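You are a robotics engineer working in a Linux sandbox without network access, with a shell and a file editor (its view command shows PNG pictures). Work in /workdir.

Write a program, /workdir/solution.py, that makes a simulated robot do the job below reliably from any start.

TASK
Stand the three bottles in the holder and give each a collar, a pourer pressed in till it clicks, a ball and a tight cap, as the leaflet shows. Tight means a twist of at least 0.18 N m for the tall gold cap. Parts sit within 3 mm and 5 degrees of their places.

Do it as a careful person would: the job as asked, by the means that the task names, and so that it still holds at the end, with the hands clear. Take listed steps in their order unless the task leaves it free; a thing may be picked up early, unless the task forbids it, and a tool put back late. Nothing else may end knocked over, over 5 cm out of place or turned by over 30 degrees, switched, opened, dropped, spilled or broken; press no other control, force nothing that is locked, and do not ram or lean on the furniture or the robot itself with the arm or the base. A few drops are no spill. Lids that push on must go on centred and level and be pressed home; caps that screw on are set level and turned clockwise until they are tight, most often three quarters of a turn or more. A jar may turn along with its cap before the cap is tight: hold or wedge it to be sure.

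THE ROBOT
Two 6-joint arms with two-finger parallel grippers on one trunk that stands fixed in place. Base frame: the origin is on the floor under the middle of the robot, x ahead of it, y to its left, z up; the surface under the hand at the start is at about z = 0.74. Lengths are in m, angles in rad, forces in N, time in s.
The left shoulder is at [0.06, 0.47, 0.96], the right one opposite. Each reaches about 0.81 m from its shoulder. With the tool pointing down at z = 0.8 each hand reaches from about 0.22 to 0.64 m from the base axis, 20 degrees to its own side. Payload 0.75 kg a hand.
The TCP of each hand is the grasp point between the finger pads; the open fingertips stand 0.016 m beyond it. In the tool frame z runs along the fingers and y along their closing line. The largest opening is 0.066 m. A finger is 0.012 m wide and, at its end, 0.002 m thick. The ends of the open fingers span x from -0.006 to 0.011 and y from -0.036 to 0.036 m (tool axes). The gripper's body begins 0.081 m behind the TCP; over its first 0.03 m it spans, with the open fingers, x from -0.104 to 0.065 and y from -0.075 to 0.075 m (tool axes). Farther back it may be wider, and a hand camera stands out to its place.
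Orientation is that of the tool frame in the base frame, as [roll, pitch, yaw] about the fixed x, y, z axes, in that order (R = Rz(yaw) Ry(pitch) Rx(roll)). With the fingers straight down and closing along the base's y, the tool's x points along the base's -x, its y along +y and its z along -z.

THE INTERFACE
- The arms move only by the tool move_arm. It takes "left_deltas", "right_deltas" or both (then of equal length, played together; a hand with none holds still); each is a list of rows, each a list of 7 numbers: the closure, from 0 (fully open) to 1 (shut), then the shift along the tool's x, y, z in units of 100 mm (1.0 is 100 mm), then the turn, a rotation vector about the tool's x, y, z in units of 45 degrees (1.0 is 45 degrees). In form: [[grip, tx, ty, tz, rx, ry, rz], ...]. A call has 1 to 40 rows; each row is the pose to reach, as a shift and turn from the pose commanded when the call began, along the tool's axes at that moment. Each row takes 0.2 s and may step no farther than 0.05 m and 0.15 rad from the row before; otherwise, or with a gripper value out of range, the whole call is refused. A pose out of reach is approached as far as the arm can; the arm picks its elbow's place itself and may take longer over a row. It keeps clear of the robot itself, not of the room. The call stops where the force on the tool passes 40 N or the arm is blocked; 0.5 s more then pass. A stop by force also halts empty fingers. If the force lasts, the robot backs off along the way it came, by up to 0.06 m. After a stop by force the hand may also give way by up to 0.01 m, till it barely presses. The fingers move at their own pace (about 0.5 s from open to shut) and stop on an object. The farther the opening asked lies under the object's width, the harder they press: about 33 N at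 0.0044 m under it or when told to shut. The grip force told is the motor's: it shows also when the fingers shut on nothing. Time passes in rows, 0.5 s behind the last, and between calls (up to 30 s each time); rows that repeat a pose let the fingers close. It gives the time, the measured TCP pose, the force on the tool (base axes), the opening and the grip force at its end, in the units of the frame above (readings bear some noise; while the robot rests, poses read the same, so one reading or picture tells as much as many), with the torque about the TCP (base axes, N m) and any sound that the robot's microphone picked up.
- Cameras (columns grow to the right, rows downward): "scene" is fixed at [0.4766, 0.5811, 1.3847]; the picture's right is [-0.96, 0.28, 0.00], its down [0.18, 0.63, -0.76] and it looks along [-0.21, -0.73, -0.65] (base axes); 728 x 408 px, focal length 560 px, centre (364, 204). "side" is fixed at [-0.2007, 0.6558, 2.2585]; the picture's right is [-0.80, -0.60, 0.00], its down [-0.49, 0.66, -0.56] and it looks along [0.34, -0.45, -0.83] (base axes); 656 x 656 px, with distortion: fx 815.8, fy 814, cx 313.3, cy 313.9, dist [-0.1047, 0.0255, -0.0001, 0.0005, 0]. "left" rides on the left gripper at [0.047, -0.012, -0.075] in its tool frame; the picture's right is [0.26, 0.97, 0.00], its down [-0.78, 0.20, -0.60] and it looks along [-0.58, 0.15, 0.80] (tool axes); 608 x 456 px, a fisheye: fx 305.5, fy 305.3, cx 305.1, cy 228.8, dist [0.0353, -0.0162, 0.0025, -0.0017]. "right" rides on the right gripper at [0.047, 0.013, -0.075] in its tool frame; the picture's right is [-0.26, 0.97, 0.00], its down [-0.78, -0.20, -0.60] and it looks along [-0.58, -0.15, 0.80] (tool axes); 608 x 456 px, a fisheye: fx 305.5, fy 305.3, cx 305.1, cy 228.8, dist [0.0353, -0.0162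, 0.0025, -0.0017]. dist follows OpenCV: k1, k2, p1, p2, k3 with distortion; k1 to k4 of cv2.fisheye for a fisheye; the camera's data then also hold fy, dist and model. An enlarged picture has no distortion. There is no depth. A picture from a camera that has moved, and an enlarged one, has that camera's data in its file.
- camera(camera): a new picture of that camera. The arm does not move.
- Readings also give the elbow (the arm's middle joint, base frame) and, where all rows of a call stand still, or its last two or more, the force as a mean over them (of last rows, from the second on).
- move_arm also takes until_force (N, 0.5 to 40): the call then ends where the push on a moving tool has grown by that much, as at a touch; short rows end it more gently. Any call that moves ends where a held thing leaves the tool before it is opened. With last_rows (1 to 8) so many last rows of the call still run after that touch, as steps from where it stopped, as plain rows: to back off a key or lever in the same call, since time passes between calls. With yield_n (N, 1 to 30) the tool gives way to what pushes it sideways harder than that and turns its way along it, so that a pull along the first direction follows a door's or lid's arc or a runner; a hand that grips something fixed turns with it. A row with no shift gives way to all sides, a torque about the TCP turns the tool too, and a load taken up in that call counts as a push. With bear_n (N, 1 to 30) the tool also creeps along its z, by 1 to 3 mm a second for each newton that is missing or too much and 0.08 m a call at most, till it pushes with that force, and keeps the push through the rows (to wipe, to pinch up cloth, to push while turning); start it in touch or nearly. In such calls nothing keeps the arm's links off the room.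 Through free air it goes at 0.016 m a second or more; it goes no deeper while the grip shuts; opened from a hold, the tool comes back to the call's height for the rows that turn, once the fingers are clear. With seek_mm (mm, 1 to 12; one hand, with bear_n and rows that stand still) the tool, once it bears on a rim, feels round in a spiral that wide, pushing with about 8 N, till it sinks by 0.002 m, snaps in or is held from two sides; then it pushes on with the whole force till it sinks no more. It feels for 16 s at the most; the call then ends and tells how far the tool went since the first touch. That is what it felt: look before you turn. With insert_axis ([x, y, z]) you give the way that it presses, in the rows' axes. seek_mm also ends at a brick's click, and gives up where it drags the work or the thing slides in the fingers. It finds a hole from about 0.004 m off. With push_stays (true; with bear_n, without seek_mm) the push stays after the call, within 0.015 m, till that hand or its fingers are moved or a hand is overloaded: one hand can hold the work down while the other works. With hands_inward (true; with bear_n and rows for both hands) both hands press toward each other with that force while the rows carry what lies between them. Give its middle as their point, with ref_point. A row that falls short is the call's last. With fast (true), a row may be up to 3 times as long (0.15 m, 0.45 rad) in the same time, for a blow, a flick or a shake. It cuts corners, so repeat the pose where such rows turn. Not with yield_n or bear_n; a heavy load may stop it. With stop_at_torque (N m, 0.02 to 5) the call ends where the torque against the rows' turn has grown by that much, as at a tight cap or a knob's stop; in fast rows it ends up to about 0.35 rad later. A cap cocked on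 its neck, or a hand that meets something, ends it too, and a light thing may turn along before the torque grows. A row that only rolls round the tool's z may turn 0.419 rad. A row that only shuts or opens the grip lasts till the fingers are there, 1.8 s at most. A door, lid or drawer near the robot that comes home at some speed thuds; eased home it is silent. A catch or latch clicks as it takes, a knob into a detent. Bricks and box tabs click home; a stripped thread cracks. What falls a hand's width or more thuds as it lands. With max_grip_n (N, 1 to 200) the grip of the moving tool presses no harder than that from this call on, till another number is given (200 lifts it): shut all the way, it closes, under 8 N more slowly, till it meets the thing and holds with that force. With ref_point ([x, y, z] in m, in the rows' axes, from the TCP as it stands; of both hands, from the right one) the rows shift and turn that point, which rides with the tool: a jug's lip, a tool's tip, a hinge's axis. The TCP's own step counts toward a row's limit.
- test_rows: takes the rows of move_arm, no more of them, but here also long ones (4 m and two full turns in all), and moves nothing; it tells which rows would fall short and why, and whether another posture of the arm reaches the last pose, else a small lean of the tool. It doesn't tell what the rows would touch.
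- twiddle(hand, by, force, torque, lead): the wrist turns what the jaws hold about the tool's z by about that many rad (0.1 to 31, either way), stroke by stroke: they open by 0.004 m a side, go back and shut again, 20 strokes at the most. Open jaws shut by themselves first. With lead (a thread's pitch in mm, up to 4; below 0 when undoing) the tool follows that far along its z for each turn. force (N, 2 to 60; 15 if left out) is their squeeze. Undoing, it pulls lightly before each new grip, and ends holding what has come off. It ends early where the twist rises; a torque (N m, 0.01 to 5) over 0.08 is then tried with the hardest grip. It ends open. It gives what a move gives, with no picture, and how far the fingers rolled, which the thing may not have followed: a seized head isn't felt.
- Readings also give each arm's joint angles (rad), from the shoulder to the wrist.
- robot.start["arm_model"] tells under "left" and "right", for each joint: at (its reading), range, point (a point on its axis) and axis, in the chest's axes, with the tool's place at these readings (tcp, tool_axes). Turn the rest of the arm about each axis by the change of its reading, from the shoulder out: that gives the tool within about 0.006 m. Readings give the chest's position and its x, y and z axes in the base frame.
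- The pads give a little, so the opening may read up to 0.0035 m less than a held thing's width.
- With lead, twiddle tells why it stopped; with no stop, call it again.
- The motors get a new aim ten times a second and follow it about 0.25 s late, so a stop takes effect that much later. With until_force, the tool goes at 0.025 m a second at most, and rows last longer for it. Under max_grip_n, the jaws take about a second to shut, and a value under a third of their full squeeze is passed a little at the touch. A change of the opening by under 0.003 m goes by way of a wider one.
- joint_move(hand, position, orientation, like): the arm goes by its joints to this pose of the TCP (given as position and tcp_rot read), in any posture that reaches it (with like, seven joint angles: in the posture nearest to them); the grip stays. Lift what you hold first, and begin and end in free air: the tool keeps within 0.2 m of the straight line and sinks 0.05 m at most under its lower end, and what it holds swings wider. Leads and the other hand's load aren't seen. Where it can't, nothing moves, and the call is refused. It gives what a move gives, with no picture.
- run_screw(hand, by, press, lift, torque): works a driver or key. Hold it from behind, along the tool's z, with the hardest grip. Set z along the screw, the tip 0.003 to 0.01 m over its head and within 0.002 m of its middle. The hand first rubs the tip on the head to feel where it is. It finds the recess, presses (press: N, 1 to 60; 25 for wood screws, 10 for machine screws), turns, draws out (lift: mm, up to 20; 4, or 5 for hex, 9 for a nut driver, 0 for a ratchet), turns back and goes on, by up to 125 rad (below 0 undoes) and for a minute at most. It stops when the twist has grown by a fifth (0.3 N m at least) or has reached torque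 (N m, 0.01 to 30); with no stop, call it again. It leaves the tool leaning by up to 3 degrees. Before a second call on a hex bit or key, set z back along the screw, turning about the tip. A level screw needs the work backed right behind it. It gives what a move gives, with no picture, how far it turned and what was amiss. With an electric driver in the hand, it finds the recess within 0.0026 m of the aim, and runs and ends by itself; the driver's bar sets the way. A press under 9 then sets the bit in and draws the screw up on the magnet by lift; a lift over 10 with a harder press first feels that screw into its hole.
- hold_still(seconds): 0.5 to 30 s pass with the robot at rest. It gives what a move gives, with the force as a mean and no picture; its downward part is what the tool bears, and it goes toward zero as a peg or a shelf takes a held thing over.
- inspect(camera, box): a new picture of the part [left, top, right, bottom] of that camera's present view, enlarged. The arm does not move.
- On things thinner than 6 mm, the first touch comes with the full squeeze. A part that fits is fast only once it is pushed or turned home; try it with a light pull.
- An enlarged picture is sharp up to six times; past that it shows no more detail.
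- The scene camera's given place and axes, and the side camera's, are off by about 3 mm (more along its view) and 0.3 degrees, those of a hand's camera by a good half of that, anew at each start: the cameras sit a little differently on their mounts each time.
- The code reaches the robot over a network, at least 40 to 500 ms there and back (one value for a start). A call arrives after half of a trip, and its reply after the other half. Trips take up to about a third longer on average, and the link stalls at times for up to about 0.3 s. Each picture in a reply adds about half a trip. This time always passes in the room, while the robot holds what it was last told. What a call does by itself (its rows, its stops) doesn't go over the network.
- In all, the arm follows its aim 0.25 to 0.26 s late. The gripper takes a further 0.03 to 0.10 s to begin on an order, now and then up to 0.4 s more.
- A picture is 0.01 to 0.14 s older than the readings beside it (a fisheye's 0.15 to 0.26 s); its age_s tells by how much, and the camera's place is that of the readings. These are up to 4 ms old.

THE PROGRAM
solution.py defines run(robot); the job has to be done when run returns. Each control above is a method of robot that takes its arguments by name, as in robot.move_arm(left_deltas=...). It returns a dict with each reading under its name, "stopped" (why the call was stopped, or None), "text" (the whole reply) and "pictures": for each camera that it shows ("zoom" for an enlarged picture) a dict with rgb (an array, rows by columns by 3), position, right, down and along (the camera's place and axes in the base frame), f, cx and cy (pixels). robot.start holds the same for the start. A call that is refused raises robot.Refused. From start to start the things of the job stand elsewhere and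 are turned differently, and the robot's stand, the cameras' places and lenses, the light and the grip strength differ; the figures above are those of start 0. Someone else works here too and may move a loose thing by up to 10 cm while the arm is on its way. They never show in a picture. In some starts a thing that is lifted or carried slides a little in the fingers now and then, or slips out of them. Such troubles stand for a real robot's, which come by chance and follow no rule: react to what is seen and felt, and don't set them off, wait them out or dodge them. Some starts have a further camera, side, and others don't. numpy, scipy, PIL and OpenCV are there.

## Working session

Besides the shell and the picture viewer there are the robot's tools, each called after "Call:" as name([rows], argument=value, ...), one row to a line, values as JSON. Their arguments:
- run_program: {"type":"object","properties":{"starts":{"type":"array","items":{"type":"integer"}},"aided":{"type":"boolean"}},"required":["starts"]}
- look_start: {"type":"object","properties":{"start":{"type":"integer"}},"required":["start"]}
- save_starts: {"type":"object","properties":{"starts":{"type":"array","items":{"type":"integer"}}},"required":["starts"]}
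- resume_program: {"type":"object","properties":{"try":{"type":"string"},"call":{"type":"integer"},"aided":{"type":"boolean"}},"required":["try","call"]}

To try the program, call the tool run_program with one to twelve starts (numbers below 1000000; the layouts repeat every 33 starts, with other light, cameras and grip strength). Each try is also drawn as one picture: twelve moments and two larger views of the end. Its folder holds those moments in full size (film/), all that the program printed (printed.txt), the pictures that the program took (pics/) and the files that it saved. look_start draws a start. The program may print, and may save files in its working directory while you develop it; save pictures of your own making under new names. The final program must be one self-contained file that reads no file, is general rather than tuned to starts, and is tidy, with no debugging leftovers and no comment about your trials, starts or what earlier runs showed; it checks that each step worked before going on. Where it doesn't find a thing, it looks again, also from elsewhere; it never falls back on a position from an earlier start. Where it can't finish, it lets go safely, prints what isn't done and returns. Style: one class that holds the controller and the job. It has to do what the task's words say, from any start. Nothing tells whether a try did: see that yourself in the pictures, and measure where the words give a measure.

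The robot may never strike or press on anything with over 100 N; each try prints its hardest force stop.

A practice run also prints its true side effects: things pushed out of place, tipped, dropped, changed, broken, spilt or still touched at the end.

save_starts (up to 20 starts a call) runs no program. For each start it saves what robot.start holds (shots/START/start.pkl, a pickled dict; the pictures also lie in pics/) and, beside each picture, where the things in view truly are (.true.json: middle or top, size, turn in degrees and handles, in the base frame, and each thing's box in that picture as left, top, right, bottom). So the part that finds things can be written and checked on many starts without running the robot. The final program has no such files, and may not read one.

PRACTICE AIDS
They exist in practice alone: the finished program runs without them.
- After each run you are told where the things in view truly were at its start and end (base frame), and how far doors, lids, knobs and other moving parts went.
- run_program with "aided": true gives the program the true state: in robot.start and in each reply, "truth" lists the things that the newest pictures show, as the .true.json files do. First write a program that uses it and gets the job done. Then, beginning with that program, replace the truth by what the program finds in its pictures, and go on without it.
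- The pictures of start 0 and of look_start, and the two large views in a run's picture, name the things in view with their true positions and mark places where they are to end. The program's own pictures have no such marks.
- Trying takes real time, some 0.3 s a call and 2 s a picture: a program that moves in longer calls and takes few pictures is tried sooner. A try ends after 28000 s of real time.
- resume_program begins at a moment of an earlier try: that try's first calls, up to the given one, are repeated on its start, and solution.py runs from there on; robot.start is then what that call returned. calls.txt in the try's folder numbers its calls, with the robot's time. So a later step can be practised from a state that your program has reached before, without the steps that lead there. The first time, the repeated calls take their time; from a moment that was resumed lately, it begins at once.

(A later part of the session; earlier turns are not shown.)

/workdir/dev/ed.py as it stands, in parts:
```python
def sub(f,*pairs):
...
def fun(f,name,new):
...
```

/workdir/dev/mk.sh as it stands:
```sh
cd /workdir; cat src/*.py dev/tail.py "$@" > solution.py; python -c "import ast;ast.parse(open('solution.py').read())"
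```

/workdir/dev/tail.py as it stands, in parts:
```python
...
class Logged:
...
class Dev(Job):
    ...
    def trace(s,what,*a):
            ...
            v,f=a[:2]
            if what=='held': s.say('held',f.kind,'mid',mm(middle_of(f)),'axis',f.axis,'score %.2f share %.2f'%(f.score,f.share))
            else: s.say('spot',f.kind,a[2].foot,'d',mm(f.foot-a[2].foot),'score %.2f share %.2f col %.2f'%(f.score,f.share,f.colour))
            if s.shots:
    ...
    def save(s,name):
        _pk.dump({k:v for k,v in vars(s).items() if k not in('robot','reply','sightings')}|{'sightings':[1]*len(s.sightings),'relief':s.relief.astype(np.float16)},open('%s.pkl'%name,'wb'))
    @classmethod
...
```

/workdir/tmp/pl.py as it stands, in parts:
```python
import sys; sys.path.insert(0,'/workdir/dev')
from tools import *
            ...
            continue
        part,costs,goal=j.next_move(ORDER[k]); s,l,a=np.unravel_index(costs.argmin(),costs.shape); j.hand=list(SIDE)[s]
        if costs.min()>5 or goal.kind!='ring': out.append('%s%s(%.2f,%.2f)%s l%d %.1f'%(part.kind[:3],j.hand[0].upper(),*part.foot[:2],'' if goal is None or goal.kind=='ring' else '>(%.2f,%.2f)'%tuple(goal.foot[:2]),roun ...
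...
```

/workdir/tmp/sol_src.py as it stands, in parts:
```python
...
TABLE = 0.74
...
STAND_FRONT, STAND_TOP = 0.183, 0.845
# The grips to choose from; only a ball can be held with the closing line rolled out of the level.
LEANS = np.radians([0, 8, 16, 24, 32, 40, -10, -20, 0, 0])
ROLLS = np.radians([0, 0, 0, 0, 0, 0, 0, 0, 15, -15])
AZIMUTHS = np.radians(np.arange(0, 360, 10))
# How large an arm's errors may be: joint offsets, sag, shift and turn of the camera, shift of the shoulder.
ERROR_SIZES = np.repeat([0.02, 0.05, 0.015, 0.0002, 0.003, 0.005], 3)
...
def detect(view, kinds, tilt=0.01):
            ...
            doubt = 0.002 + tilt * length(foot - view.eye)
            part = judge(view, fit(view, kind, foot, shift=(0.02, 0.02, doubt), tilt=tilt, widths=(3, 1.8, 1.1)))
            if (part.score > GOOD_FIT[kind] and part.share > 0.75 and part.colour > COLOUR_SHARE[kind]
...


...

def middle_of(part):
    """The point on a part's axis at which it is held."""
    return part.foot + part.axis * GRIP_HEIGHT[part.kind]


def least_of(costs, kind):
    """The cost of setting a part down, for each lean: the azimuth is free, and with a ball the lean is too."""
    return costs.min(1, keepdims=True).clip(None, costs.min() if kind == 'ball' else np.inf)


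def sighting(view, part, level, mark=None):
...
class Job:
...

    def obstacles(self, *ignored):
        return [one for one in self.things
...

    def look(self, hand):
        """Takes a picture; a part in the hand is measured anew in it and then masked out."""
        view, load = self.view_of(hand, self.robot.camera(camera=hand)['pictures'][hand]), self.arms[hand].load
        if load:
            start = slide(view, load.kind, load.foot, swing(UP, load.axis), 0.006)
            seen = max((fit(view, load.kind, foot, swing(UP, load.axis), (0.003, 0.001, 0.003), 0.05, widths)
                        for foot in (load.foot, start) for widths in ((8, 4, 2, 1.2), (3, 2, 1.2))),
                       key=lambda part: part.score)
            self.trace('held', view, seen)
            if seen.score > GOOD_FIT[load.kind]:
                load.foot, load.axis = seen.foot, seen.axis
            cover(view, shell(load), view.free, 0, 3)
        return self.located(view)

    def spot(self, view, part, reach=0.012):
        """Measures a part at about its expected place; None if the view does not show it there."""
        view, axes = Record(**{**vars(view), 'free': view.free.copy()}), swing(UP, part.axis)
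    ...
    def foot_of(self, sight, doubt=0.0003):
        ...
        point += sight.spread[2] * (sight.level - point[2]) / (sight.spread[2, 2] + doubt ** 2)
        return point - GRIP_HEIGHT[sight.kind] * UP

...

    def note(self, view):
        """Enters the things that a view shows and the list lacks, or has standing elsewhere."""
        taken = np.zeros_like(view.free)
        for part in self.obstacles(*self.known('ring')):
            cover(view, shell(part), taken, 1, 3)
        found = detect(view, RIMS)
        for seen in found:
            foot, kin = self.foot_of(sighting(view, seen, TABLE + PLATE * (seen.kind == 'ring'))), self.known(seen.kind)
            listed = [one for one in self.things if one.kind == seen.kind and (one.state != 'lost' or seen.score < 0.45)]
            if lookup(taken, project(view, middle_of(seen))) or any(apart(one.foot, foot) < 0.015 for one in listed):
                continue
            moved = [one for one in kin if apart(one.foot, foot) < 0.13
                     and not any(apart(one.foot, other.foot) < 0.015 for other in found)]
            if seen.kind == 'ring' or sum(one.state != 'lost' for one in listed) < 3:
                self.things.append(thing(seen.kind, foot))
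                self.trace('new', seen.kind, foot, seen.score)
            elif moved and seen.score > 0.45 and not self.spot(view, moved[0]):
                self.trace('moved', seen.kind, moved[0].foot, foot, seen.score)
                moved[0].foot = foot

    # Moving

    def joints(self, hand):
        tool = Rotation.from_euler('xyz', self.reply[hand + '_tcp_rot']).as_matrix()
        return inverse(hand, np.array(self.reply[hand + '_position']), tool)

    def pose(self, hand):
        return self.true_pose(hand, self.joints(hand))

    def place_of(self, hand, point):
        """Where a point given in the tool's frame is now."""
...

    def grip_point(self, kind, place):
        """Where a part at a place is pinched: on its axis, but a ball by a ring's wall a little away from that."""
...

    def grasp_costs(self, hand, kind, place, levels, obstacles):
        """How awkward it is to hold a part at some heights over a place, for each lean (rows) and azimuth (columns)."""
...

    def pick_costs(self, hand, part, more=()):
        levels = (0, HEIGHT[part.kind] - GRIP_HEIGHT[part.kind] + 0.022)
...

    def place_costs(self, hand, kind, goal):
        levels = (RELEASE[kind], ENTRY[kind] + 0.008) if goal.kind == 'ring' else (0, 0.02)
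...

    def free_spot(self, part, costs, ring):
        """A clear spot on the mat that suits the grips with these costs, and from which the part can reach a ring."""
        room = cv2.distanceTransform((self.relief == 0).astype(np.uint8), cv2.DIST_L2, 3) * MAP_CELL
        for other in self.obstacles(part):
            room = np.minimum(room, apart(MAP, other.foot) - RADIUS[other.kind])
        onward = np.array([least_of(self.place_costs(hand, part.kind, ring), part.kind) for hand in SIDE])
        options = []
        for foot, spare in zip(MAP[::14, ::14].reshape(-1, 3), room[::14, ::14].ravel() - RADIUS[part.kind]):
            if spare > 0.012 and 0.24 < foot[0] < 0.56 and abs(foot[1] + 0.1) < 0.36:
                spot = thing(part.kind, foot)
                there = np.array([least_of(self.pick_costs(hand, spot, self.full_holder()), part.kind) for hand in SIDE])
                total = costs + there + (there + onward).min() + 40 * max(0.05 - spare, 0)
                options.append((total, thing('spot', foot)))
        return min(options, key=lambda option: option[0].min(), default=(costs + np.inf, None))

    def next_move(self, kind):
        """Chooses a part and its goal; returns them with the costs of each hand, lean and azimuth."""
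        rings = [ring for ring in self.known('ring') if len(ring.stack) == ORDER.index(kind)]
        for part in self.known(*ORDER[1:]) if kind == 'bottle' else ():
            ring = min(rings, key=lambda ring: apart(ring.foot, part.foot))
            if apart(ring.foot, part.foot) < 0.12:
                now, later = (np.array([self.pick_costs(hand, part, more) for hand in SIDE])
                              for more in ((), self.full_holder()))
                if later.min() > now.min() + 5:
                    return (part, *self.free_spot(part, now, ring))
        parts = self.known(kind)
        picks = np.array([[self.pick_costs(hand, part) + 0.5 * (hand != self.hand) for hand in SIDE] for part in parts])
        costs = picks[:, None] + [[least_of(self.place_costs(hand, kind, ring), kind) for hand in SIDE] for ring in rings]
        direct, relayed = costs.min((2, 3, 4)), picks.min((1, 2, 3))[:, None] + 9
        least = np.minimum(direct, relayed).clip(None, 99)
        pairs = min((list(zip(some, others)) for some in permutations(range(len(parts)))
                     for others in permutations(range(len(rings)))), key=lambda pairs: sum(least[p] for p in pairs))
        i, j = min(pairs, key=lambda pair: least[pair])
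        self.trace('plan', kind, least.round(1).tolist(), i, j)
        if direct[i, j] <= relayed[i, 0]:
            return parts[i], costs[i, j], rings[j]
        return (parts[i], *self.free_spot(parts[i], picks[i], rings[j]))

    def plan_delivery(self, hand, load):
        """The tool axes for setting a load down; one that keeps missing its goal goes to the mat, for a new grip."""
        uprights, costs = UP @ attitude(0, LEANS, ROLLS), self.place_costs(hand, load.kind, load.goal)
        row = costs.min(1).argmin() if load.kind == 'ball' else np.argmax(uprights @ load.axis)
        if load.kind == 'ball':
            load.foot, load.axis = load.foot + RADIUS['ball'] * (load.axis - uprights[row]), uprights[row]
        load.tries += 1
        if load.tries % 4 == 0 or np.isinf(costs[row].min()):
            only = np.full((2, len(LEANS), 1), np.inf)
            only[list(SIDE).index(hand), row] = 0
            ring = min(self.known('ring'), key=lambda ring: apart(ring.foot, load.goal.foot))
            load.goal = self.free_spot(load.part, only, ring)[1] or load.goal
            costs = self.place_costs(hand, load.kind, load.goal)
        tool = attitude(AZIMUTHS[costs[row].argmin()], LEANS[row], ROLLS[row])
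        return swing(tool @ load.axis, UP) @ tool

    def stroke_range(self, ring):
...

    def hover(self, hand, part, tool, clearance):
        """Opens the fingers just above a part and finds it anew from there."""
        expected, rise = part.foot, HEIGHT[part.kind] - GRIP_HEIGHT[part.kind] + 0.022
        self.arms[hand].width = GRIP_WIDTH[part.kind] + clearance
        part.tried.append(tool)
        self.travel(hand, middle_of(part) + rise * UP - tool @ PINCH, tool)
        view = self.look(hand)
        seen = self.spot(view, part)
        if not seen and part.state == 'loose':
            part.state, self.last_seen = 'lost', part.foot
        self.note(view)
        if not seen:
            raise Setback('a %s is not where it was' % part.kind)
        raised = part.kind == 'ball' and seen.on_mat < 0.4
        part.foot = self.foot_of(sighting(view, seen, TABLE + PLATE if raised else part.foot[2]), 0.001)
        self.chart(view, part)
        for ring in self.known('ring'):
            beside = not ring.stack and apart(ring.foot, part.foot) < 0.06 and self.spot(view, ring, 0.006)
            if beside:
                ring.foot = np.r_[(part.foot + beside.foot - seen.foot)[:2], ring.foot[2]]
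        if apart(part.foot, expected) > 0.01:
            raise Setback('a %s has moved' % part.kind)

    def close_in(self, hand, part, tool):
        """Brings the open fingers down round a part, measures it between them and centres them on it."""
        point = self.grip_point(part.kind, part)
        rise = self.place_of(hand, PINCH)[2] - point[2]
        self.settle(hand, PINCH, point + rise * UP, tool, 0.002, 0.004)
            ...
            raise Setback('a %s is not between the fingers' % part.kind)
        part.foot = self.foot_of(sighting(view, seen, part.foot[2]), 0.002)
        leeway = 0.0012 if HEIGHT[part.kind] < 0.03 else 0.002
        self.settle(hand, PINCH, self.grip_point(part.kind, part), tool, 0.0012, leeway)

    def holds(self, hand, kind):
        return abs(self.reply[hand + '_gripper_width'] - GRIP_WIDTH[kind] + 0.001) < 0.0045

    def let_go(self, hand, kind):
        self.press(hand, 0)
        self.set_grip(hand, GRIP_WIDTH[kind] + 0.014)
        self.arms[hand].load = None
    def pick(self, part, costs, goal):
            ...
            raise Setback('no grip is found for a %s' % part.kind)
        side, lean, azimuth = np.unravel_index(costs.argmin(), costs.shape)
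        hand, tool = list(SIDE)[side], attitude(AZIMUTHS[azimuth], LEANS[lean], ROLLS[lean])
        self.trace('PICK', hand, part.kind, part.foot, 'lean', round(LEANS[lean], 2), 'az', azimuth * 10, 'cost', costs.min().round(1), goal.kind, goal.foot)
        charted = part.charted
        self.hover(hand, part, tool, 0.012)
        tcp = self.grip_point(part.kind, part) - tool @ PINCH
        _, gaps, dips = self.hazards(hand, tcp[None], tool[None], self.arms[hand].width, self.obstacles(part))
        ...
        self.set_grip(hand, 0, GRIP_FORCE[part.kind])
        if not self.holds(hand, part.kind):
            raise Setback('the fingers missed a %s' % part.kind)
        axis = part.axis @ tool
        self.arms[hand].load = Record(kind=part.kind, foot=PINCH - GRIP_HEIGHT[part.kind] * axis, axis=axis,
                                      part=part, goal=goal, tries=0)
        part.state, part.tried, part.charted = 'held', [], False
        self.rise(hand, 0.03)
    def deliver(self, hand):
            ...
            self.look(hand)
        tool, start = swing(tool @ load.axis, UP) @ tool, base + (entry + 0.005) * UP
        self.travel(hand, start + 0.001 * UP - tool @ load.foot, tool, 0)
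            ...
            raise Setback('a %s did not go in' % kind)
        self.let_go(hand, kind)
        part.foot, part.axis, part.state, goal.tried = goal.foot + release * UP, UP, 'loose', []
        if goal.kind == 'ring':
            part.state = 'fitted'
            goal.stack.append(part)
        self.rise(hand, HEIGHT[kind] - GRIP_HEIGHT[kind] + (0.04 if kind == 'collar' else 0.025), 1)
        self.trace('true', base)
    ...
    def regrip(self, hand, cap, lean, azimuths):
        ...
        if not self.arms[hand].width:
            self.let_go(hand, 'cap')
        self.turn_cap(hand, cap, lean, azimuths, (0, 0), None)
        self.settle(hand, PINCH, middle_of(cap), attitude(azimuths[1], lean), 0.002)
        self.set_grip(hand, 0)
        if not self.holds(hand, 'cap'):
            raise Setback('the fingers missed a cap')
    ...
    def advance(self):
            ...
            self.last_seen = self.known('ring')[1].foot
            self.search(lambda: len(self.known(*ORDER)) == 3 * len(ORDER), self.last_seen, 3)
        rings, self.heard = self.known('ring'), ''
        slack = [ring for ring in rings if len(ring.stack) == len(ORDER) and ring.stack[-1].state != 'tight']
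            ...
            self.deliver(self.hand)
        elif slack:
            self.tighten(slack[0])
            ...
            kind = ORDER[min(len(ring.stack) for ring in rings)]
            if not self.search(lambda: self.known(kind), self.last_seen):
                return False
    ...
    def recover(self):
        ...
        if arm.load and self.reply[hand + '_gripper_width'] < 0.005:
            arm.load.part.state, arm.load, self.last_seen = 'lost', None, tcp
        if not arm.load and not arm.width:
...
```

View /workdir/runs/025_start14/v072.jpg

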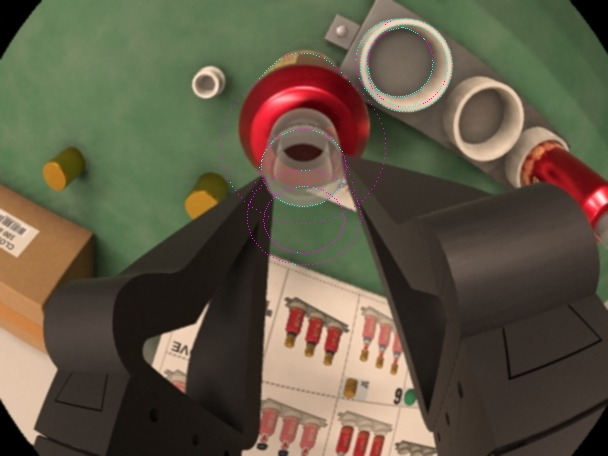

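```bash
cd /workdir; sed -i 's/^n=0/n=0; first=False/' tmp/go.py; python tmp/go.py '02[345]' 2>&1 | tail -12 | cut -c1-150; cat > tmp/e3.py <<'E'
import sys; sys.path.insert(0,'/workdir/dev')
from ed import *
A,B,C,D,E=('src/%s.py'%n for n in('a_head','b_see','c_job','d_move','e_work'))
sub(A,'''# The grips to choose from; only a ball can be held with the closing line rolled out of the level.
LEANS = np.radians([0, 8, 16, 24, 32, 40, -10, -20, 0, 0])
ROLLS = np.radians([0, 0, 0, 0, 0, 0, 0, 0, 15, -15])
AZIMUTHS = np.radians(np.arange(0, 360, 10))
''','''# The grips to choose from: the tool's axes for each azimuth of the fingers, with their lean and their roll sideways.
AZIMUTHS = np.radians(np.arange(0, 360, 10))
LEANS = np.radians([0, 8, 16, 24, 32, 40, 50, 60, -10, -20, -30, -40, -50, 0, 0])
ROLLS = np.radians([0] * 13 + [15, -15])
GRIPS = Rotation.from_euler('ZYX', [(azimuth, np.pi - lean, roll) for lean, roll in zip(LEANS, ROLLS)
                                    for azimuth in AZIMUTHS]).as_matrix()
''')
fun(B,'judge','''
def judge(view, part, guess):
    """Adds to a fitted part how it rests, how much of it has its colour, and how much of its surroundings is mat."""
    part.level, part.rest = guess.foot[2], spin(2, heading(part.axis) - heading(guess.axis)) @ guess.axis
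    area, wider = (cover(view, shell(part), np.zeros_like(view.free), 1, margin) & view.free for margin in (0, 6))
    part.colour = view.colours[part.kind][area > 0].sum() / max(area.sum(), 1)
    part.on_mat = view.colours['mat'][wider > area].sum() / max((wider > area).sum(), 1)
    return part
''')
sub(B,"""            part = judge(view, fit(view, kind, foot, shift=(0.02, 0.02, doubt), tilt=tilt, widths=(3, 1.8, 1.1)))""",
"""            part = judge(view, fit(view, kind, foot, EYE, (0.02, 0.02, doubt), tilt, (3, 1.8, 1.1)), thing(kind, foot))""")
fun(B,'rested','''
def rested(kind, point, headings):
    """A part at a point of the table in the ways it can rest: standing, lying towards some headings, on its head."""
    lying = attitude(np.array(headings), np.pi - LYING_TILT[kind])[..., 2] if kind in LYING_TILT else ()
    axes = [UP, *lying] + [-UP] * (kind in ('collar', 'pourer', 'cap'))
    parts = [thing(kind, point - HEIGHT[kind] / 2 * axis, axis) for axis in axes]
    for part in parts:
        part.foot[2] += point[2] - shell(part)[:, 2].min()
    return parts
''')
fun(B,'middle_of','''
def middle_of(part):
    """The point on a part's axis at which it is held when it stands."""
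    return part.foot + part.axis * GRIP_HEIGHT[part.kind]


def headroom(part):
    """How far the fingers must rise from their hold on a part to be well above it."""
    return shell(part)[:, 2].max() - part.foot[2] - part.hold * part.axis[2] + 0.022
''')
fun(B,'least_of','''
def matching(costs, source, target):
    """For each grip on a part that rests as source does, the least of the costs of setting it down as target."""
    before, after = (heading((part.axis @ GRIPS)[:, ::2].T) for part in (source, target))
    alike = (np.cos(before[:, None] - after) > np.cos(0.06)) | (source.kind == 'ball')
    return np.where(alike, costs[:, None], np.inf).min(2)
''')
fun(B,'sighting','''
def sighting(view, part):
    """A fitted part as a measurement in the camera's frame; sightings with one mark are of the same place."""
    ray = middle_of(part) - view.eye
    spread = 2 * part.doubt[:3, :3] + (0.0002 ** 2 + 0.0015 ** 2 * ray @ ray) * EYE + 0.008 ** 2 * np.outer(ray, ray)
    return Record(hand=view.hand, joints=view.joints, point=view.axes @ ray, spread=spread, kind=part.kind, mark=None,
                  level=part.level + GRIP_HEIGHT[part.kind] * part.rest[2], axis=part.rest, score=part.score)
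''')
fun(C,'look','''
    def look(self, hand):
        """Takes a picture; a part in the hand, which may have slid down, is measured anew in it and masked out."""
        view, load = self.view_of(hand, self.robot.camera(camera=hand)['pictures'][hand]), self.arms[hand].load
        if load:
            axes, feet = swing(UP, load.axis), load.foot - np.outer([0, 0.005, 0.01, 0.015], self.pose(hand)[1][2])
            seen = max((fit(view, load.kind, foot, axes, (0.003, 0.001, 0.003), 0.05, widths)
                        for foot in (*feet, slide(view, load.kind, load.foot, axes, 0.006))
                        for widths in ((8, 4, 2, 1.2), (3, 2, 1.2))), key=lambda part: part.score)
            self.trace('held', view, seen)
            load.seen = seen.score > GOOD_FIT[load.kind]
            if load.seen:
                load.foot, load.axis = seen.foot, seen.axis
            cover(view, shell(load), view.free, 0, 3)
        return self.located(view)
''')
fun(C,'spot','''
    def spot(self, view, part, reach=0.012, postures=()):
        """Measures a part at about its expected place, where it may have other postures; None if it is not seen."""
        view, fits = Record(**{**vars(view), 'free': view.free.copy()}), []
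        for other in self.obstacles(part):
            sections = shell(other).reshape(16, -1, 3)
            for piece in np.hstack([sections, np.roll(sections, 1, 0)]) if apart(other.foot, part.foot) > 0.015 else ():
                if apart(piece.mean(0), view.eye) < apart(middle_of(part), view.eye):
                    cover(view, piece, view.free, 0)
        for guess in (part, *postures):
            axes = swing(UP, guess.axis)
            for foot in (guess.foot, slide(view, part.kind, guess.foot, axes, reach)):
                seen = fit(view, part.kind, foot, axes, (0.005, 0.005, 0.003), (0.01, 0.01, 0.2), (4, 2, 1.2))
                fits.append(((seen.score + 0.04 * (guess is part)) * seen.share, seen, guess))
        seen = judge(view, *max(fits, key=lambda fitted: fitted[0])[1:])
        self.trace('spot', view, seen, part, fits)
        if seen.score > GOOD_FIT[part.kind] and seen.share > 0.35 and seen.colour > 0.5 * COLOUR_SHARE[part.kind]:
            return seen
        return None
''')
sub(C,"return point - GRIP_HEIGHT[sight.kind] * UP","return point - GRIP_HEIGHT[sight.kind] * sight.axis",
'''    def obstacles(self''','''    def missing(self):
        """The kinds of which a part is unaccounted for."""
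        return [kind for kind in ORDER if sum(one.kind == kind and one.state != 'lost' for one in self.things) < 3]

    def obstacles(self''')
fun(D,'note','''
    def note(self, view):
        """Enters the things that a view shows and the list lacks, fallen ones too, or has standing elsewhere."""
        taken, found = np.zeros_like(view.free), detect(view, RIMS)
        for part in self.obstacles(*self.known('ring')):
            cover(view, shell(part), taken, 1, 3)
        for kind in set(self.missing()) & set(LYING_TILT):
            for point in candidates(view, kind, fallen=True):
                if not lookup(taken, project(view, point + RADIUS[kind] * UP)):
                    standing, *postures = rested(kind, point, AZIMUTHS[::1 if kind == 'bottle' else 3])
                    seen = self.spot(view, standing, 0.7 * RADIUS[kind], postures)
                    found += [seen] if seen and seen.score * seen.share > 0.4 else []
        for seen in sorted(found, key=lambda seen: -seen.score):
            part = thing(seen.kind, self.foot_of(sighting(view, seen)), seen.rest)
            same = [one for one in self.things if one.kind == part.kind and apart(one.foot, part.foot) < 0.015]
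            # The more often a part has been missed at a place, the better it must fit to be believed there again.
            if lookup(taken, project(view, middle_of(seen))) or any(
                    one.state != 'lost' or seen.score < 0.1 * len(same) for one in same):
                continue
            moved = [one for one in self.known(part.kind) if apart(one.foot, part.foot) < 0.13
                     and not any(apart(one.foot, other.foot) < 0.015 for other in found)]
            if part.kind in ('ring', *self.missing()):
                part.tried = same[-1].tried if same else []
                self.things.append(part)
                cover(view, shell(part), taken, int(part.kind != 'ring'))
                self.trace('new', part.kind, part.foot, part.axis, seen.score)
            elif moved and seen.score > 0.45 and not self.spot(view, moved[0]):
                self.trace('moved', part.kind, moved[0].foot, part.foot, seen.score)
                vars(moved[0]).update(vars(part))
''')
fun(D,'grip_point','''
    def grip_point(self, part, place):
        """Where a part is pinched while it is at a place: on its axis, but a ball a little away from a ring's wall."""
        aside = np.zeros(3)
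        for ring in self.known('ring') if part.kind == 'ball' else ():
            beside = apart(place.foot, ring.foot) - RADIUS['ring'] + 0.0035
            aside[:2] += unit((place.foot - ring.foot)[:2]) * np.sign(beside) * max(0.0195 - abs(beside), 0) / 2
        return place.foot + part.hold * place.axis + unit(aside) * min(length(aside), 0.003)
''')
fun(D,'grasp_costs','''
    def grasp_costs(self, part, place, levels, obstacles):
        """How awkward it is to hold a part at some heights over a place, for each hand (rows) and grip (columns)."""
        costs = np.tile(np.repeat(3 * abs(LEANS) + 4 * LEANS ** 2 + (ROLLS != 0), len(AZIMUTHS)), (2, 1))
        costs[:, (abs(GRIPS[..., 1] @ place.axis) > 0.09) & (part.kind != 'ball')] = np.inf
        for tool in place.tried:
            costs += 2 * np.exp(-8 * length(rotvec(GRIPS @ tool.T)) ** 2)
        for (hand, row), level in product(zip(SIDE, costs), levels):
            tools = GRIPS[row < np.inf]
            tcps = self.grip_point(part, place) + level * UP - tools @ PINCH
            slack, gaps, dips = self.hazards(hand, tcps, tools, min(part.width + 0.012, OPENING), obstacles)
            row[row < np.inf] += (np.where((slack < 0.02) | (gaps < -0.005), np.inf, 0) + 0.6 * np.sqrt(dips)
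                                  + 2 * (1 - slack / 0.25).clip(0) ** 2
                                  + 6 * (1 - gaps / 0.016).clip(0) ** 2 + 3000 * (0.0015 - gaps).clip(0)
                                  + 0.15 * abs(self.joints_for(hand, tcps, tools)[:, 5] - self.joints(hand)[5]))
        return costs
''')
fun(D,'pick_costs','''
    def pick_costs(self, part, more=()):
        return self.grasp_costs(part, part, (0, headroom(part)), [*self.obstacles(part), *more])
''')
fun(D,'place_costs','''
    def place_costs(self, part, goal):
        levels = (RELEASE[part.kind], ENTRY[part.kind] + 0.008) if goal.kind == 'ring' else (0, 0.03)
        return self.grasp_costs(part, goal, levels, self.obstacles(part, goal, *goal.stack))
''')
fun(E,'free_spot','''
    def free_spot(self, part, costs, ring):
        """A clear spot on the mat that suits the grips with these costs, and from which the part can reach a ring.

        A fallen part is stood up there by a quarter turn; if no grip allows that, it is laid down so that one will.
        """
        room = cv2.distanceTransform((self.relief == 0).astype(np.uint8), cv2.DIST_L2, 3) * MAP_CELL
        for other in self.obstacles(part):
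            for share in (0, 1):
                room = np.minimum(room, apart(MAP, other.foot + share * HEIGHT[other.kind] * other.axis)
                                  - RADIUS[other.kind])
        onward, options = matching(self.place_costs(thing(part.kind, part.foot), ring), thing(part.kind, ring.foot), ring), []
        for x, y in product(np.linspace(0.26, 0.554, 8), np.linspace(-0.43, 0.242, 17)):
            headings = AZIMUTHS[::6] if part.axis[2] < 0.9 else []
            standing, *lying = rested(part.kind, np.array([x, y, TABLE]), headings)[:len(headings) + 1]
            for spot in (standing, *lying):
                spare = lookup(room, (shell(spot)[:, :2] - MAP[0, 0, :2]) / MAP_CELL).min()
                if spot is standing:
                    if spare < 0.012:
                        break
                    there = upright = self.place_costs(part, spot)
                    rest = later = (self.pick_costs(spot, self.full_holder()) + onward).min()
                elif spare > 0.025 and later + upright.min() < np.inf:
                    there = self.place_costs(part, spot)
                    rest = (there + matching(upright, spot, standing)).min() + later + 5
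                else:
                    continue
                options.append((costs + matching(there, part, spot) + rest + 40 * max(0.05 - spare, 0), spot))
        return min(options, key=lambda option: option[0].min(), default=(costs + np.inf, None))
''')
fun(E,'next_move','''
    def next_move(self, kind):
        """Chooses a part and its goal; returns them with the costs of each hand and grip.

        Fallen parts come first, and so do those that the bottles would shut in; both go to a free spot.
        """
        rings = [ring for ring in self.known('ring') if len(ring.stack) == ORDER.index(kind)]
        for part in self.known(*ORDER):
            ring = min(rings, key=lambda ring: apart(ring.foot, part.foot))
            if part.axis[2] < 0.9 or (kind == 'bottle' != part.kind and apart(ring.foot, part.foot) < 0.12 and
                                      self.pick_costs(part, self.full_holder()).min() > self.pick_costs(part).min() + 5):
                return (part, *self.free_spot(part, self.pick_costs(part), ring))
        parts = self.known(kind)
        picks = np.array([self.pick_costs(part) + [[0.5 * (hand != self.hand)] for hand in SIDE] for part in parts])
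        costs = picks[:, None] + [matching(self.place_costs(parts[0], ring), parts[0], ring) for ring in rings]
        direct, relayed = costs.min((2, 3)), picks.min((1, 2))[:, None] + 9
        least = np.minimum(direct, relayed).clip(None, 99)
        pairs = min((list(zip(some, others)) for some in permutations(range(len(parts)))
                     for others in permutations(range(len(rings)))), key=lambda pairs: sum(least[p] for p in pairs))
        i, j = min(pairs, key=lambda pair: least[pair])
        self.trace('plan', kind, least.round(1).tolist(), i, j)
        if direct[i, j] <= relayed[i, 0]:
            return parts[i], costs[i, j], rings[j]
        return (parts[i], *self.free_spot(parts[i], picks[i], rings[j]))
''')
fun(E,'plan_delivery','''
    def plan_delivery(self, hand, load):
        """The tool axes for setting a load down; one that keeps missing its goal goes to the mat, for a new grip."""
        side, load.tries = list(SIDE).index(hand), load.tries + 1
        held = np.full((2, len(GRIPS)), np.inf)
        held[side, load.grip] = 0
        costs = self.place_costs(load.part, load.goal)
        if load.tries % 4 == 0 or np.isinf((held + matching(costs, load.part, load.goal)).min()):
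            ring = min(self.known('ring'), key=lambda ring: apart(ring.foot, load.goal.foot))
            load.goal = self.free_spot(load.part, held, ring)[1] or load.goal
            costs = self.place_costs(load.part, load.goal)
        tool = GRIPS[np.argmax(costs[side] == matching(costs, load.part, load.goal)[side, load.grip])]
        if load.kind == 'ball':
            load.foot, load.axis = load.foot + RADIUS['ball'] * (load.axis - tool[2]), tool[2]
        return swing(tool @ load.axis, load.goal.axis) @ tool
''')
fun(E,'hover','''
    def hover(self, hand, part, tool, clearance):
        """Opens the fingers just above a part and finds it anew from there."""
        self.arms[hand].width = min(part.width + clearance, OPENING)
        part.tried.append(tool)
        self.travel(hand, self.grip_point(part, part) + headroom(part) * UP - tool @ PINCH, tool)
        view, points = self.look(hand), shell(part)
        postures = rested(part.kind, np.r_[points.mean(0)[:2], points[:, 2].min()], [heading(part.axis) + np.pi])
        seen = self.spot(view, part, 0.012, [other for other in postures if other.axis @ part.axis < 0.9])
        if not seen and part.state == 'loose':
            part.state, self.last_seen = 'lost', part.foot
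        self.note(view)
        if not seen:
            raise Setback('a %s is not where it was' % part.kind)
        if part.kind == 'ball' and seen.on_mat < 0.4:
            seen.level = TABLE + PLATE
        found = thing(part.kind, self.foot_of(sighting(view, seen), 0.001), seen.rest)
        if part.state == 'loose' and (apart(found.foot, part.foot) > 0.01 or found.axis @ part.axis < 0.99):
            vars(part).update(vars(found))
            raise Setback('a %s has moved' % part.kind)
        part.foot, part.axis = found.foot, found.axis
        self.chart(view, part)
        for ring in self.known('ring'):
            beside = not ring.stack and apart(ring.foot, part.foot) < 0.06 and self.spot(view, ring, 0.006)
            if beside:
                ring.foot = np.r_[(part.foot + beside.foot - seen.foot)[:2], ring.foot[2]]
''')
sub(E,"point = self.grip_point(part.kind, part)","point = self.grip_point(part, part)",
"sighting(view, seen, part.foot[2]), 0.002","sighting(view, seen), 0.002",
"PINCH, self.grip_point(part.kind, part), tool","PINCH, self.grip_point(part, part), tool",
"tcp = self.grip_point(part.kind, part)","tcp = self.grip_point(part, part)",
"""    def holds(self, hand, kind):
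        return abs(self.reply[hand + '_gripper_width'] - GRIP_WIDTH[kind] + 0.001)""","""    def holds(self, hand, part):
        return abs(self.reply[hand + '_gripper_width'] - part.width + 0.001)""",
"def let_go(self, hand, kind)","def let_go(self, hand, part)","self.set_grip(hand, GRIP_WIDTH[kind] + 0.014)","self.set_grip(hand, min(part.width + 0.014, OPENING))",
"""        side, lean, azimuth = np.unravel_index(costs.argmin(), costs.shape)
        hand, tool = list(SIDE)[side], attitude(AZIMUTHS[azimuth], LEANS[lean], ROLLS[lean])
        self.trace('PICK', hand, part.kind, part.foot, 'lean', round(LEANS[lean], 2), 'az', azimuth * 10, 'cost', costs.min().round(1), goal.kind, goal.foot)
        charted = part.charted
""","""        side, grip = np.unravel_index(costs.argmin(), costs.shape)
        hand, tool, charted = list(SIDE)[side], GRIPS[grip], part.charted
        self.trace('PICK', hand, part.kind, part.foot, part.axis, 'lean', round(LEANS[grip // 36], 2), 'az', grip % 36 * 10, 'cost', costs.min().round(1), goal.kind, goal.foot, goal.axis)
""","self.holds(hand, part.kind)","self.holds(hand, part)",
"""foot=PINCH - GRIP_HEIGHT[part.kind] * axis, axis=axis,
                                      part=part, goal=goal, tries=0)""","""foot=PINCH - part.hold * axis, axis=axis, part=part, grip=grip,
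                                      goal=goal, tries=0)""",
"part.state, part.tried, part.charted = 'held', [], False","part.state = 'held'",
"""            if not seen:
                raise Setback('the %s that the %s is for is not seen' % (target.kind, kind))
            base = base + self.foot_of(sighting(view, seen, target.foot[2]), 0.001""","""            if not seen or not load.seen:
                raise Setback('a %s is not seen together with its %s' % (kind, target.kind))
            base = base + self.foot_of(sighting(view, seen), 0.001""",
"tool, start = swing(tool @ load.axis, UP) @ tool","tool, start = swing(tool @ load.axis, goal.axis) @ tool",
"""        self.let_go(hand, kind)
        part.foot, part.axis, part.state, goal.tried = goal.foot + release * UP, UP, 'loose', []
""","""        self.let_go(hand, part)
        part.foot, part.axis, goal.tried = goal.foot + release * UP, goal.axis, []
        rise = headroom(part) + (0.018 if kind == 'collar' else 0.003)
        vars(part).update(vars(thing(kind, part.foot, part.axis)))
""","self.rise(hand, HEIGHT[kind] - GRIP_HEIGHT[kind] + (0.04 if kind == 'collar' else 0.025), 1)","self.rise(hand, rise, 1)",
"""            self.let_go(hand, 'cap')
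        self.turn""","""            self.let_go(hand, cap)
        self.turn""","self.let_go(hand, 'cap')","self.let_go(hand, cap)","self.holds(hand, 'cap')","self.holds(hand, cap)",
"""            self.search(lambda: len(self.known(*ORDER)) == 3 * len(ORDER), self.last_seen, 3)
""","",
"""        elif slack:""","""        elif self.last_seen is not None:
            self.search(lambda: not self.missing(), self.last_seen, 24)
            self.last_seen = None
        elif slack:""","self.known(kind), self.last_seen)","self.known(kind), rings[1].foot)",
"arm.load.part.state, arm.load, self.last_seen = 'lost', None, tcp","arm.load.part.state, self.last_seen, arm.load = 'lost', (tcp + arm.load.part.foot) / 2, None")
sub('dev/tail.py',"""'score %.2f share %.2f col %.2f'%(f.score,f.share,f.colour))""","""'score %.2f share %.2f col %.2f'%(f.score,f.share,f.colour),*([f.rest,np.array([x[0] for x in a[3]]).reshape(-1,2).max(1).round(2)[:4]] if len(a[3])>2 else []))""")
E
python tmp/e3.py; cat tmp/pl.py
```

```text
024_start8 510 cap [ 3.6 -0.1 17.8] settle [ 0.2 -0.2 -1.5] -0.269  0.003 -0.963 0.79
024_start9 447 cap [ 5.3 -0.3 10. ] settle [-1.  -1.  -0.8] -0.012  0.006 -1.    0.83
025_start14 72 bottle [8.  0.3 3.5] settle [ 0.9  1.  -0.3]  0.012  0.013 -1.    0.25
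025_start16 316 cap [4.4 0.1 9.7] settle [-1.2  0.1 -0.7] -0.004 -0.004 -1.    0.74
025_start17 49 ball [ 2.4  0.4 15.5] settle [-0.3  1.  -0.8]  0.001 -0.002 -1.    0.68
025_start17 349 cap [ 4.2 -0.5 15.3] settle [-0.1 -0.1  1.8]  0.005  0.015 -1.    0.82
025_start20 52 ball [ 1.6 -0.4 15.7] settle [ 0.1 -0.2 -0.7]  0.001  0.002 -1.    0.63
025_start21 486 cap [ 2.5 -0.4 10. ] settle [-0.2 -1.1 -0.4] -0.527  0.004 -0.85  0.81
025_start45 168 pourer [ 3.4 -0.1  8.8] settle [0.8 0.7 0.7] -0.01   0.004 -1.    0.56
025_start46 190 pourer [ 4.4  0.  10.6] settle [-0.8  0.7 -1.2] -0.007  0.011 -1.    0.62
025_start46 236 ball [ 2.2  0.1 15. ] settle [-0.4  0.5 -0.4]  0.001 -0.001 -1.    0.59
355
import sys; sys.path.insert(0,'/workdir/dev')
from tools import *
L=load('011_start0'); R=pickle.load(open('/workdir/tmp/rings.pkl','rb'))
for i in (map(int,sys.argv[1:]) if sys.argv[1:] else range(23)):
    j=Job(Fake(L)); T=things(i); rest=[c for (n,c),t in T.items() if n=='ball rest' and t['yaw']==-90]
    if i in(3,10,16): mid={3:np.array([.415,-.202,.746]),10:np.array([.459,-.2,.746]),16:R[16][0]}[i]
    else: mid=np.array([rest[0][0]-.124,rest[0][1]+.032,.746])
    j.things=[thing('ring',mid+[0,d,0]) for d in(-.092,0,.092)]+[thing(NAMES[n],np.array([*c[:2],t['foot_top_z'][0]])) for (n,c),t in T.items() if n in NAMES]
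    j.relief[(abs(MAP[...,0]-mid[0])<.05)&(abs(MAP[...,1]-mid[1])<.15)]=.006
    j.relief[(abs(MAP[...,0]-mid[0]-.124)<.025)&(abs(MAP[...,1]-mid[1]+.032)<.085)]=.012
    out=[]; t0=time.time()
    for step in range(30):
        rings=j.known('ring'); k=min(len(r.stack) for r in rings)
        if k==5: break
        if not j.known(ORDER[k]):
            for r in rings:
                if len(r.stack)==k: r.stack.append(thing(ORDER[k],r.foot))
            continue
        part,costs,goal=j.next_move(ORDER[k]); s,l,a=np.unravel_index(costs.argmin(),costs.shape); j.hand=list(SIDE)[s]
        if costs.min()>5 or goal.kind!='ring': out.append('%s%s(%.2f,%.2f)%s l%d %.1f'%(part.kind[:3],j.hand[0].upper(),*part.foot[:2],'' if goal is None or goal.kind=='ring' else '>(%.2f,%.2f)'%tuple(goal.foot[:2]),round(np.degrees(LEANS[l])),costs.min()))
        if np.isinf(costs.min()): part.state='lost'; continue
        if goal.kind=='ring': part.foot=goal.foot+SEAT[part.kind]*UP; part.state='fitted'; goal.stack.append(part)
        else: part.foot=goal.foot
    print(i,'%.0fs'%(time.time()-t0),' | '.join(out),[(h[0],round(np.degrees(l)),float(round(a-b,1))) for h,l,a,b in map(j.stroke_range,rings) if l or a-b<5],flush=True)
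```

```bash
cd /workdir; python - <<'E'
import sys; sys.path.insert(0,'/workdir/dev')
from ed import *
sub('tmp/pl.py',"s,l,a=np.unravel_index(costs.argmin(),costs.shape)","s,l=np.unravel_index(costs.argmin(),costs.shape); l//=36","else: part.foot=goal.foot","else: vars(part).update(vars(thing(part.kind,goal.foot,goal.axis)))",
"        part,costs,goal=j.next_move","""        if os.environ.get('F') and k not in done and k!=3:
            done.add(k); p=j.known(ORDER[k])[0]
            while 1:
                q=rested(p.kind,np.r_[p.foot[:2]+rng.normal(0,.05,2),TABLE],[rng.uniform(0,6.3)])[-1 if rng.random()<.3 else 1]
                if min(apart(shell(q),o.foot).min()-RADIUS[o.kind] for o in j.obstacles(p))>0 and shell(q)[:,0].min()>.19: break
            vars(p).update(vars(q)); out.append('\\n  FALL %s %s'%(p.kind,p.axis.round(1)))
        part,costs,goal=j.next_move""","out=[];","out=[]; done=set(); rng=np.random.default_rng(i);","if costs.min()>5 or goal.kind!='ring'","if costs.min()>(20 if os.environ.get('F') else 5) or goal.kind!='ring'","'>(%.2f,%.2f)'%tuple(goal.foot[:2])","'>(%.2f,%.2f)%s'%(*goal.foot[:2],'U' if goal.axis[2]>.9 else 'L')")
E
export OMP_NUM_THREADS=1; python tmp/pl.py 6 12 13 > tmp/p1.txt 2>&1 & F=1 python tmp/pl.py 0 1 2 4 5 7 2>&1 | cut -c1-220; wait; cut -c1-300 tmp/p1.txt
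```

```text
0 59s 
  FALL bottle [1.  0.3 0. ] | botL(0.44,0.15)>(0.47,0.18)L l0 15.3 | botL(0.47,0.18)>(0.55,0.24)U l-40 10.1 | 
  FALL collar [-0.8 -0.6  0. ] | colR(0.30,-0.24)>(0.34,-0.42)L l0 18.0 | colR(0.34,-0.42)>(0.34,-0.30)U l-40 11.0 | 
  FALL pourer [-0. -0. -1.] | pouL(0.22,-0.21)>(0.26,-0.43)U l0 inf | 
  FALL cap [-0. -0. -1.] | capR(0.45,-0.42)>(0.38,-0.41)L l-40 25.7 | capR(0.38,-0.41)>(0.55,-0.26)U l-40 10.2 []
1 57s 
  FALL bottle [0.6 0.8 0. ] | botL(0.40,0.36)>(0.43,0.16)U l-40 12.0 | 
  FALL collar [-0.3  0.9  0. ] | colR(0.27,-0.28)>(0.39,-0.44)L l-10 18.3 | colR(0.39,-0.44)>(0.34,-0.35)U l-40 10.9 | 
  FALL pourer [-0. -0. -1.] | pouL(0.48,-0.24)>(0.26,-0.43)U l0 inf | 
  FALL cap [-1.   0.1  0. ] | capR(0.49,-0.17)>(0.40,-0.40)L l-20 24.4 | capR(0.40,-0.40)>(0.34,-0.35)U l50 10.4 [('r', 8, 2.2)]
2 73s 
  FALL bottle [0.4 0.9 0. ] | botL(0.32,-0.00)>(0.30,0.03)U l60 11.4 | 
  FALL collar [-0. -0. -1.] | colR(0.53,-0.22)>(0.52,-0.31)L l50 27.0 | colR(0.52,-0.31)>(0.55,-0.35)U l-40 10.8 | 
  FALL pourer [-0.8  0.4  0.4] | pouR(0.32,-0.49)>(0.56,-0.31)L l0 12.9 | pouR(0.56,-0.31)>(0.55,-0.22)U l40 7.3 | 
  FALL cap [-0. -0. -1.] | capR(0.45,-0.05)>(0.44,-0.37)L l-40 25.9 | capR(0.44,-0.37)>(0.55,-0.26)U l-40 10.2 []
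4 99s 
  FALL bottle [ 1.  -0.1  0. ] | botL(0.43,0.14)>(0.47,0.18)L l0 17.9 | botL(0.47,0.18)>(0.55,0.16)U l-40 12.5 | balR(0.31,-0.20)>(0.55,-0.39)U l0 1.3 | balR(0.36,-0.05)>(0.55,-0.30)U l-10 5.0 | 
  FALL collar [ 1.  -0.1  0. ] | colL(0.27,-0.03)>(0.30,0.07)L l0 30.5 | colL(0.30,0.07)>(0.26,0.03)U l-40 12.3 | 
  FALL pourer [0.4 0.8 0.4] | pouR(0.46,-0.10)>(0.52,-0.34)L l0 19.3 | pouR(0.52,-0.34)>(0.39,-0.39)U l-30 7.6 | 
  FALL cap [-0. -0. -1.] | capR(0.41,-0.36)>(0.54,-0.33)L l-40 26.4 | capR(0.54,-0.33)>(0.43,-0.39)U l-40 11.3 []
5 53s 
  FALL bottle [-1.  -0.1  0. ] | botL(0.54,0.29)>(0.47,0.20)U l40 10.2 | balR(0.27,-0.00)>(0.55,-0.39)U l0 0.1 | 
  FALL collar [-0. -0. -1.] | colR(0.45,-0.37)>(0.43,-0.42)L l50 26.7 | colR(0.43,-0.42)>(0.47,-0.43)U l-40 10.6 | 
  FALL pourer [-0. -0. -1.] | pouL(0.58,-0.17)>(0.26,-0.39)U l0 inf | 
  FALL cap [ 0.8 -0.6  0. ] | capR(0.23,-0.35)>(0.55,-0.26)U l-40 10.3 []
7 73s 
  FALL bottle [ 0.2 -1.   0. ] | botL(0.47,0.32)>(0.55,0.31)L l0 16.2 | botL(0.55,0.31)>(0.47,0.24)U l40 10.6 | colR(0.27,-0.13)>(0.51,-0.39)U l0 0.0 | 
  FALL collar [1. 0. 0.] | colR(0.40,-0.19)>(0.43,-0.42)L l-30 26.2 | colR(0.43,-0.42)>(0.55,-0.43)U l-40 12.0 | 
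  FALL pourer [-0. -0. -1.] | pouL(0.40,-0.30)>(0.26,-0.43)U l0 inf | 
  FALL cap [-1. -0.  0.] | capR(0.39,-0.42)>(0.48,-0.45)L l0 15.5 | capR(0.48,-0.45)>(0.55,-0.39)U l50 10.2 []
6 7s balR(0.43,-0.15)>(0.43,-0.43)U l0 14.0 | botL(0.59,0.17) l32 6.7 | balL(0.51,0.07) l0 5.1 | balR(0.39,-0.33) l-40 6.8 []
12 7s balR(0.37,-0.06)>(0.51,-0.39)U l0 14.8 | colR(0.21,-0.48) l-30 5.6 []
13 2s botL(0.29,0.20) l-30 6.4 [('r', 8, 2.2)]
```

```bash
cd /workdir; cat > tmp/e4.py <<'E'
import sys; sys.path.insert(0,'/workdir/dev')
from ed import *
A,B,C,D,E=('src/%s.py'%n for n in('a_head','b_see','c_job','d_move','e_work'))
sub(A,"ROLLS = np.radians([0] * 13 + [15, -15])\n","ROLLS = np.radians([0] * 13 + [15, -15])\nGRIP_COSTS = np.repeat([0, 0.5, 1.1, 2, 2.9, 4, 7, 10, 0.6, 1.5, 5, 7, 10, 1, 1], len(AZIMUTHS))\n")
sub(D,"np.tile(np.repeat(3 * abs(LEANS) + 4 * LEANS ** 2 + (ROLLS != 0), len(AZIMUTHS)), (2, 1))","np.tile(GRIP_COSTS, (2, 1))")
sub(B,"def rested(kind, point, headings):","def rested(kind, point, headings, tilt=None):","np.pi - LYING_TILT[kind])[..., 2] if","np.pi - (tilt or LYING_TILT[kind]))[..., 2] if")
fun(E,'free_spot','''
    def free_spot(self, part, costs, ring):
        """A clear spot on the mat that suits the grips with these costs, and from which the part can reach a ring.

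        A fallen part is stood up there by a quarter turn; if no grip allows that, it is laid down so that one will.
        """
        room = cv2.distanceTransform((self.relief == 0).astype(np.uint8), cv2.DIST_L2, 3) * MAP_CELL
        for other, end in product(self.obstacles(part), (0, 0.5, 1)):
            room = np.minimum(room, apart(MAP, other.foot + end * HEIGHT[other.kind] * other.axis) - RADIUS[other.kind])
        standing, headings, options = thing(part.kind, part.foot), AZIMUTHS[::6] if part.axis[2] < 0.9 else [], []
        onward = matching(self.place_costs(standing, ring), standing, ring)
        for point in product(np.linspace(0.26, 0.554, 8), np.linspace(-0.43, 0.242, 17), [TABLE]):
            standing, *lying = rested(part.kind, np.array(point), headings, np.pi / 2)[:len(headings) + 1]
            for spot in (standing, *lying):
                spare = lookup(room, (shell(spot)[:, :2] - MAP[0, 0, :2]) / MAP_CELL).min()
                if spare < 0.012:
                    break
                there = self.place_costs(part, spot) + 40 * max(0.05 - spare, 0)
                if spot is standing:
                    upright = there = there + (self.pick_costs(spot, self.full_holder()) + onward).min()
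                else:
                    there += (there + matching(upright, spot, standing)).min() + 5
                options.append((costs + matching(there, part, spot), spot))
        return min(options, key=lambda option: option[0].min(), default=(costs + np.inf, None))
''')
sub(E,"""[heading(part.axis) + np.pi])
        seen = self.spot(view, part, 0.012, [other for other in postures if other.axis @ part.axis < 0.9])""","""heading(part.axis) + AZIMUTHS[::18])
        seen = self.spot(view, part, 0.012, [other for other in postures if other.axis @ part.axis < 0.99])""")
E
python tmp/e4.py; cat > dev/exp5.py <<'E'

class Drop(Dev):
    probe=False
    def deliver(s,h):
        arm=s.arms[h]; load=arm.load
        if load.goal.kind=='ring':
            s.todo[load.kind]=s.todo.get(load.kind,-1)-1
            if s.todo[load.kind]==-1:
                s.rise(h,s.rng.uniform(.01,.05 if load.kind=='bottle' else .13)); tcp,tool=forward(h,arm.command)[:2]; d=unit((load.goal.foot-tcp)*[1,1,0]); v=s.rng.uniform(0.002,.02)
                if load.kind=='bottle': v=.025
                elif apart(load.goal.foot,tcp)<.17: v=.002
                rows=[[1 if k<2 else 0,*((d*v*k)@tool*10),0,0,0] for k in (1,2,3)]
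                s.reply=s.robot.move_arm(**{h+'_deltas':np.array(rows,float).tolist()},max_grip_n=200)
                s.jump(h,*s.pose(h)); arm.width=OPENING; s.rise(h,.04); s.set_grip(h,0); s.robot.hold_still(seconds=1.5); s.robot.camera(camera='scene')
                print('drop',load.kind,[(np.round(t['centre'][:2],2).tolist(),t['tilt']) for t in s.robot.truth if NAMES.get(t['name']) and t['tilt']>20 and 'ball' not in t['name']])
                raise Setback('dropped')
        Dev.deliver(s,h)
    def tighten(s,ring): ring.stack[-1].state='tight'
def run(robot):
    s=Drop(Logged(robot)); s.rng=np.random.default_rng(int(robot.start['left_position'][0]*1e4)); s.todo={k:s.rng.integers(3) for k in ORDER}; s.run()
E
sh dev/mk.sh dev/exp5.py; export OMP_NUM_THREADS=1; F=1 python tmp/pl.py 0 2>&1 | cut -c1-220
```

```text
0 76s 
  FALL bottle [1.  0.3 0. ] | botL(0.44,0.15)>(0.47,0.18)L l0 19.6 | botL(0.47,0.18)>(0.55,0.24)U l-40 14.4 | 
  FALL collar [-0.8 -0.6  0. ] | colR(0.30,-0.24)>(0.34,-0.42)L l0 22.4 | colR(0.34,-0.42)>(0.34,-0.30)U l-40 15.3 | 
  FALL pourer [-0. -0. -1.] | pouR(0.22,-0.21)>(0.42,-0.44)L l50 35.1 | pouR(0.42,-0.44)>(0.39,-0.39)U l50 14.7 | 
  FALL cap [-0. -0. -1.] | capR(0.45,-0.42)>(0.38,-0.41)L l-40 34.3 | capR(0.38,-0.41)>(0.55,-0.26)U l-40 14.5 []
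```

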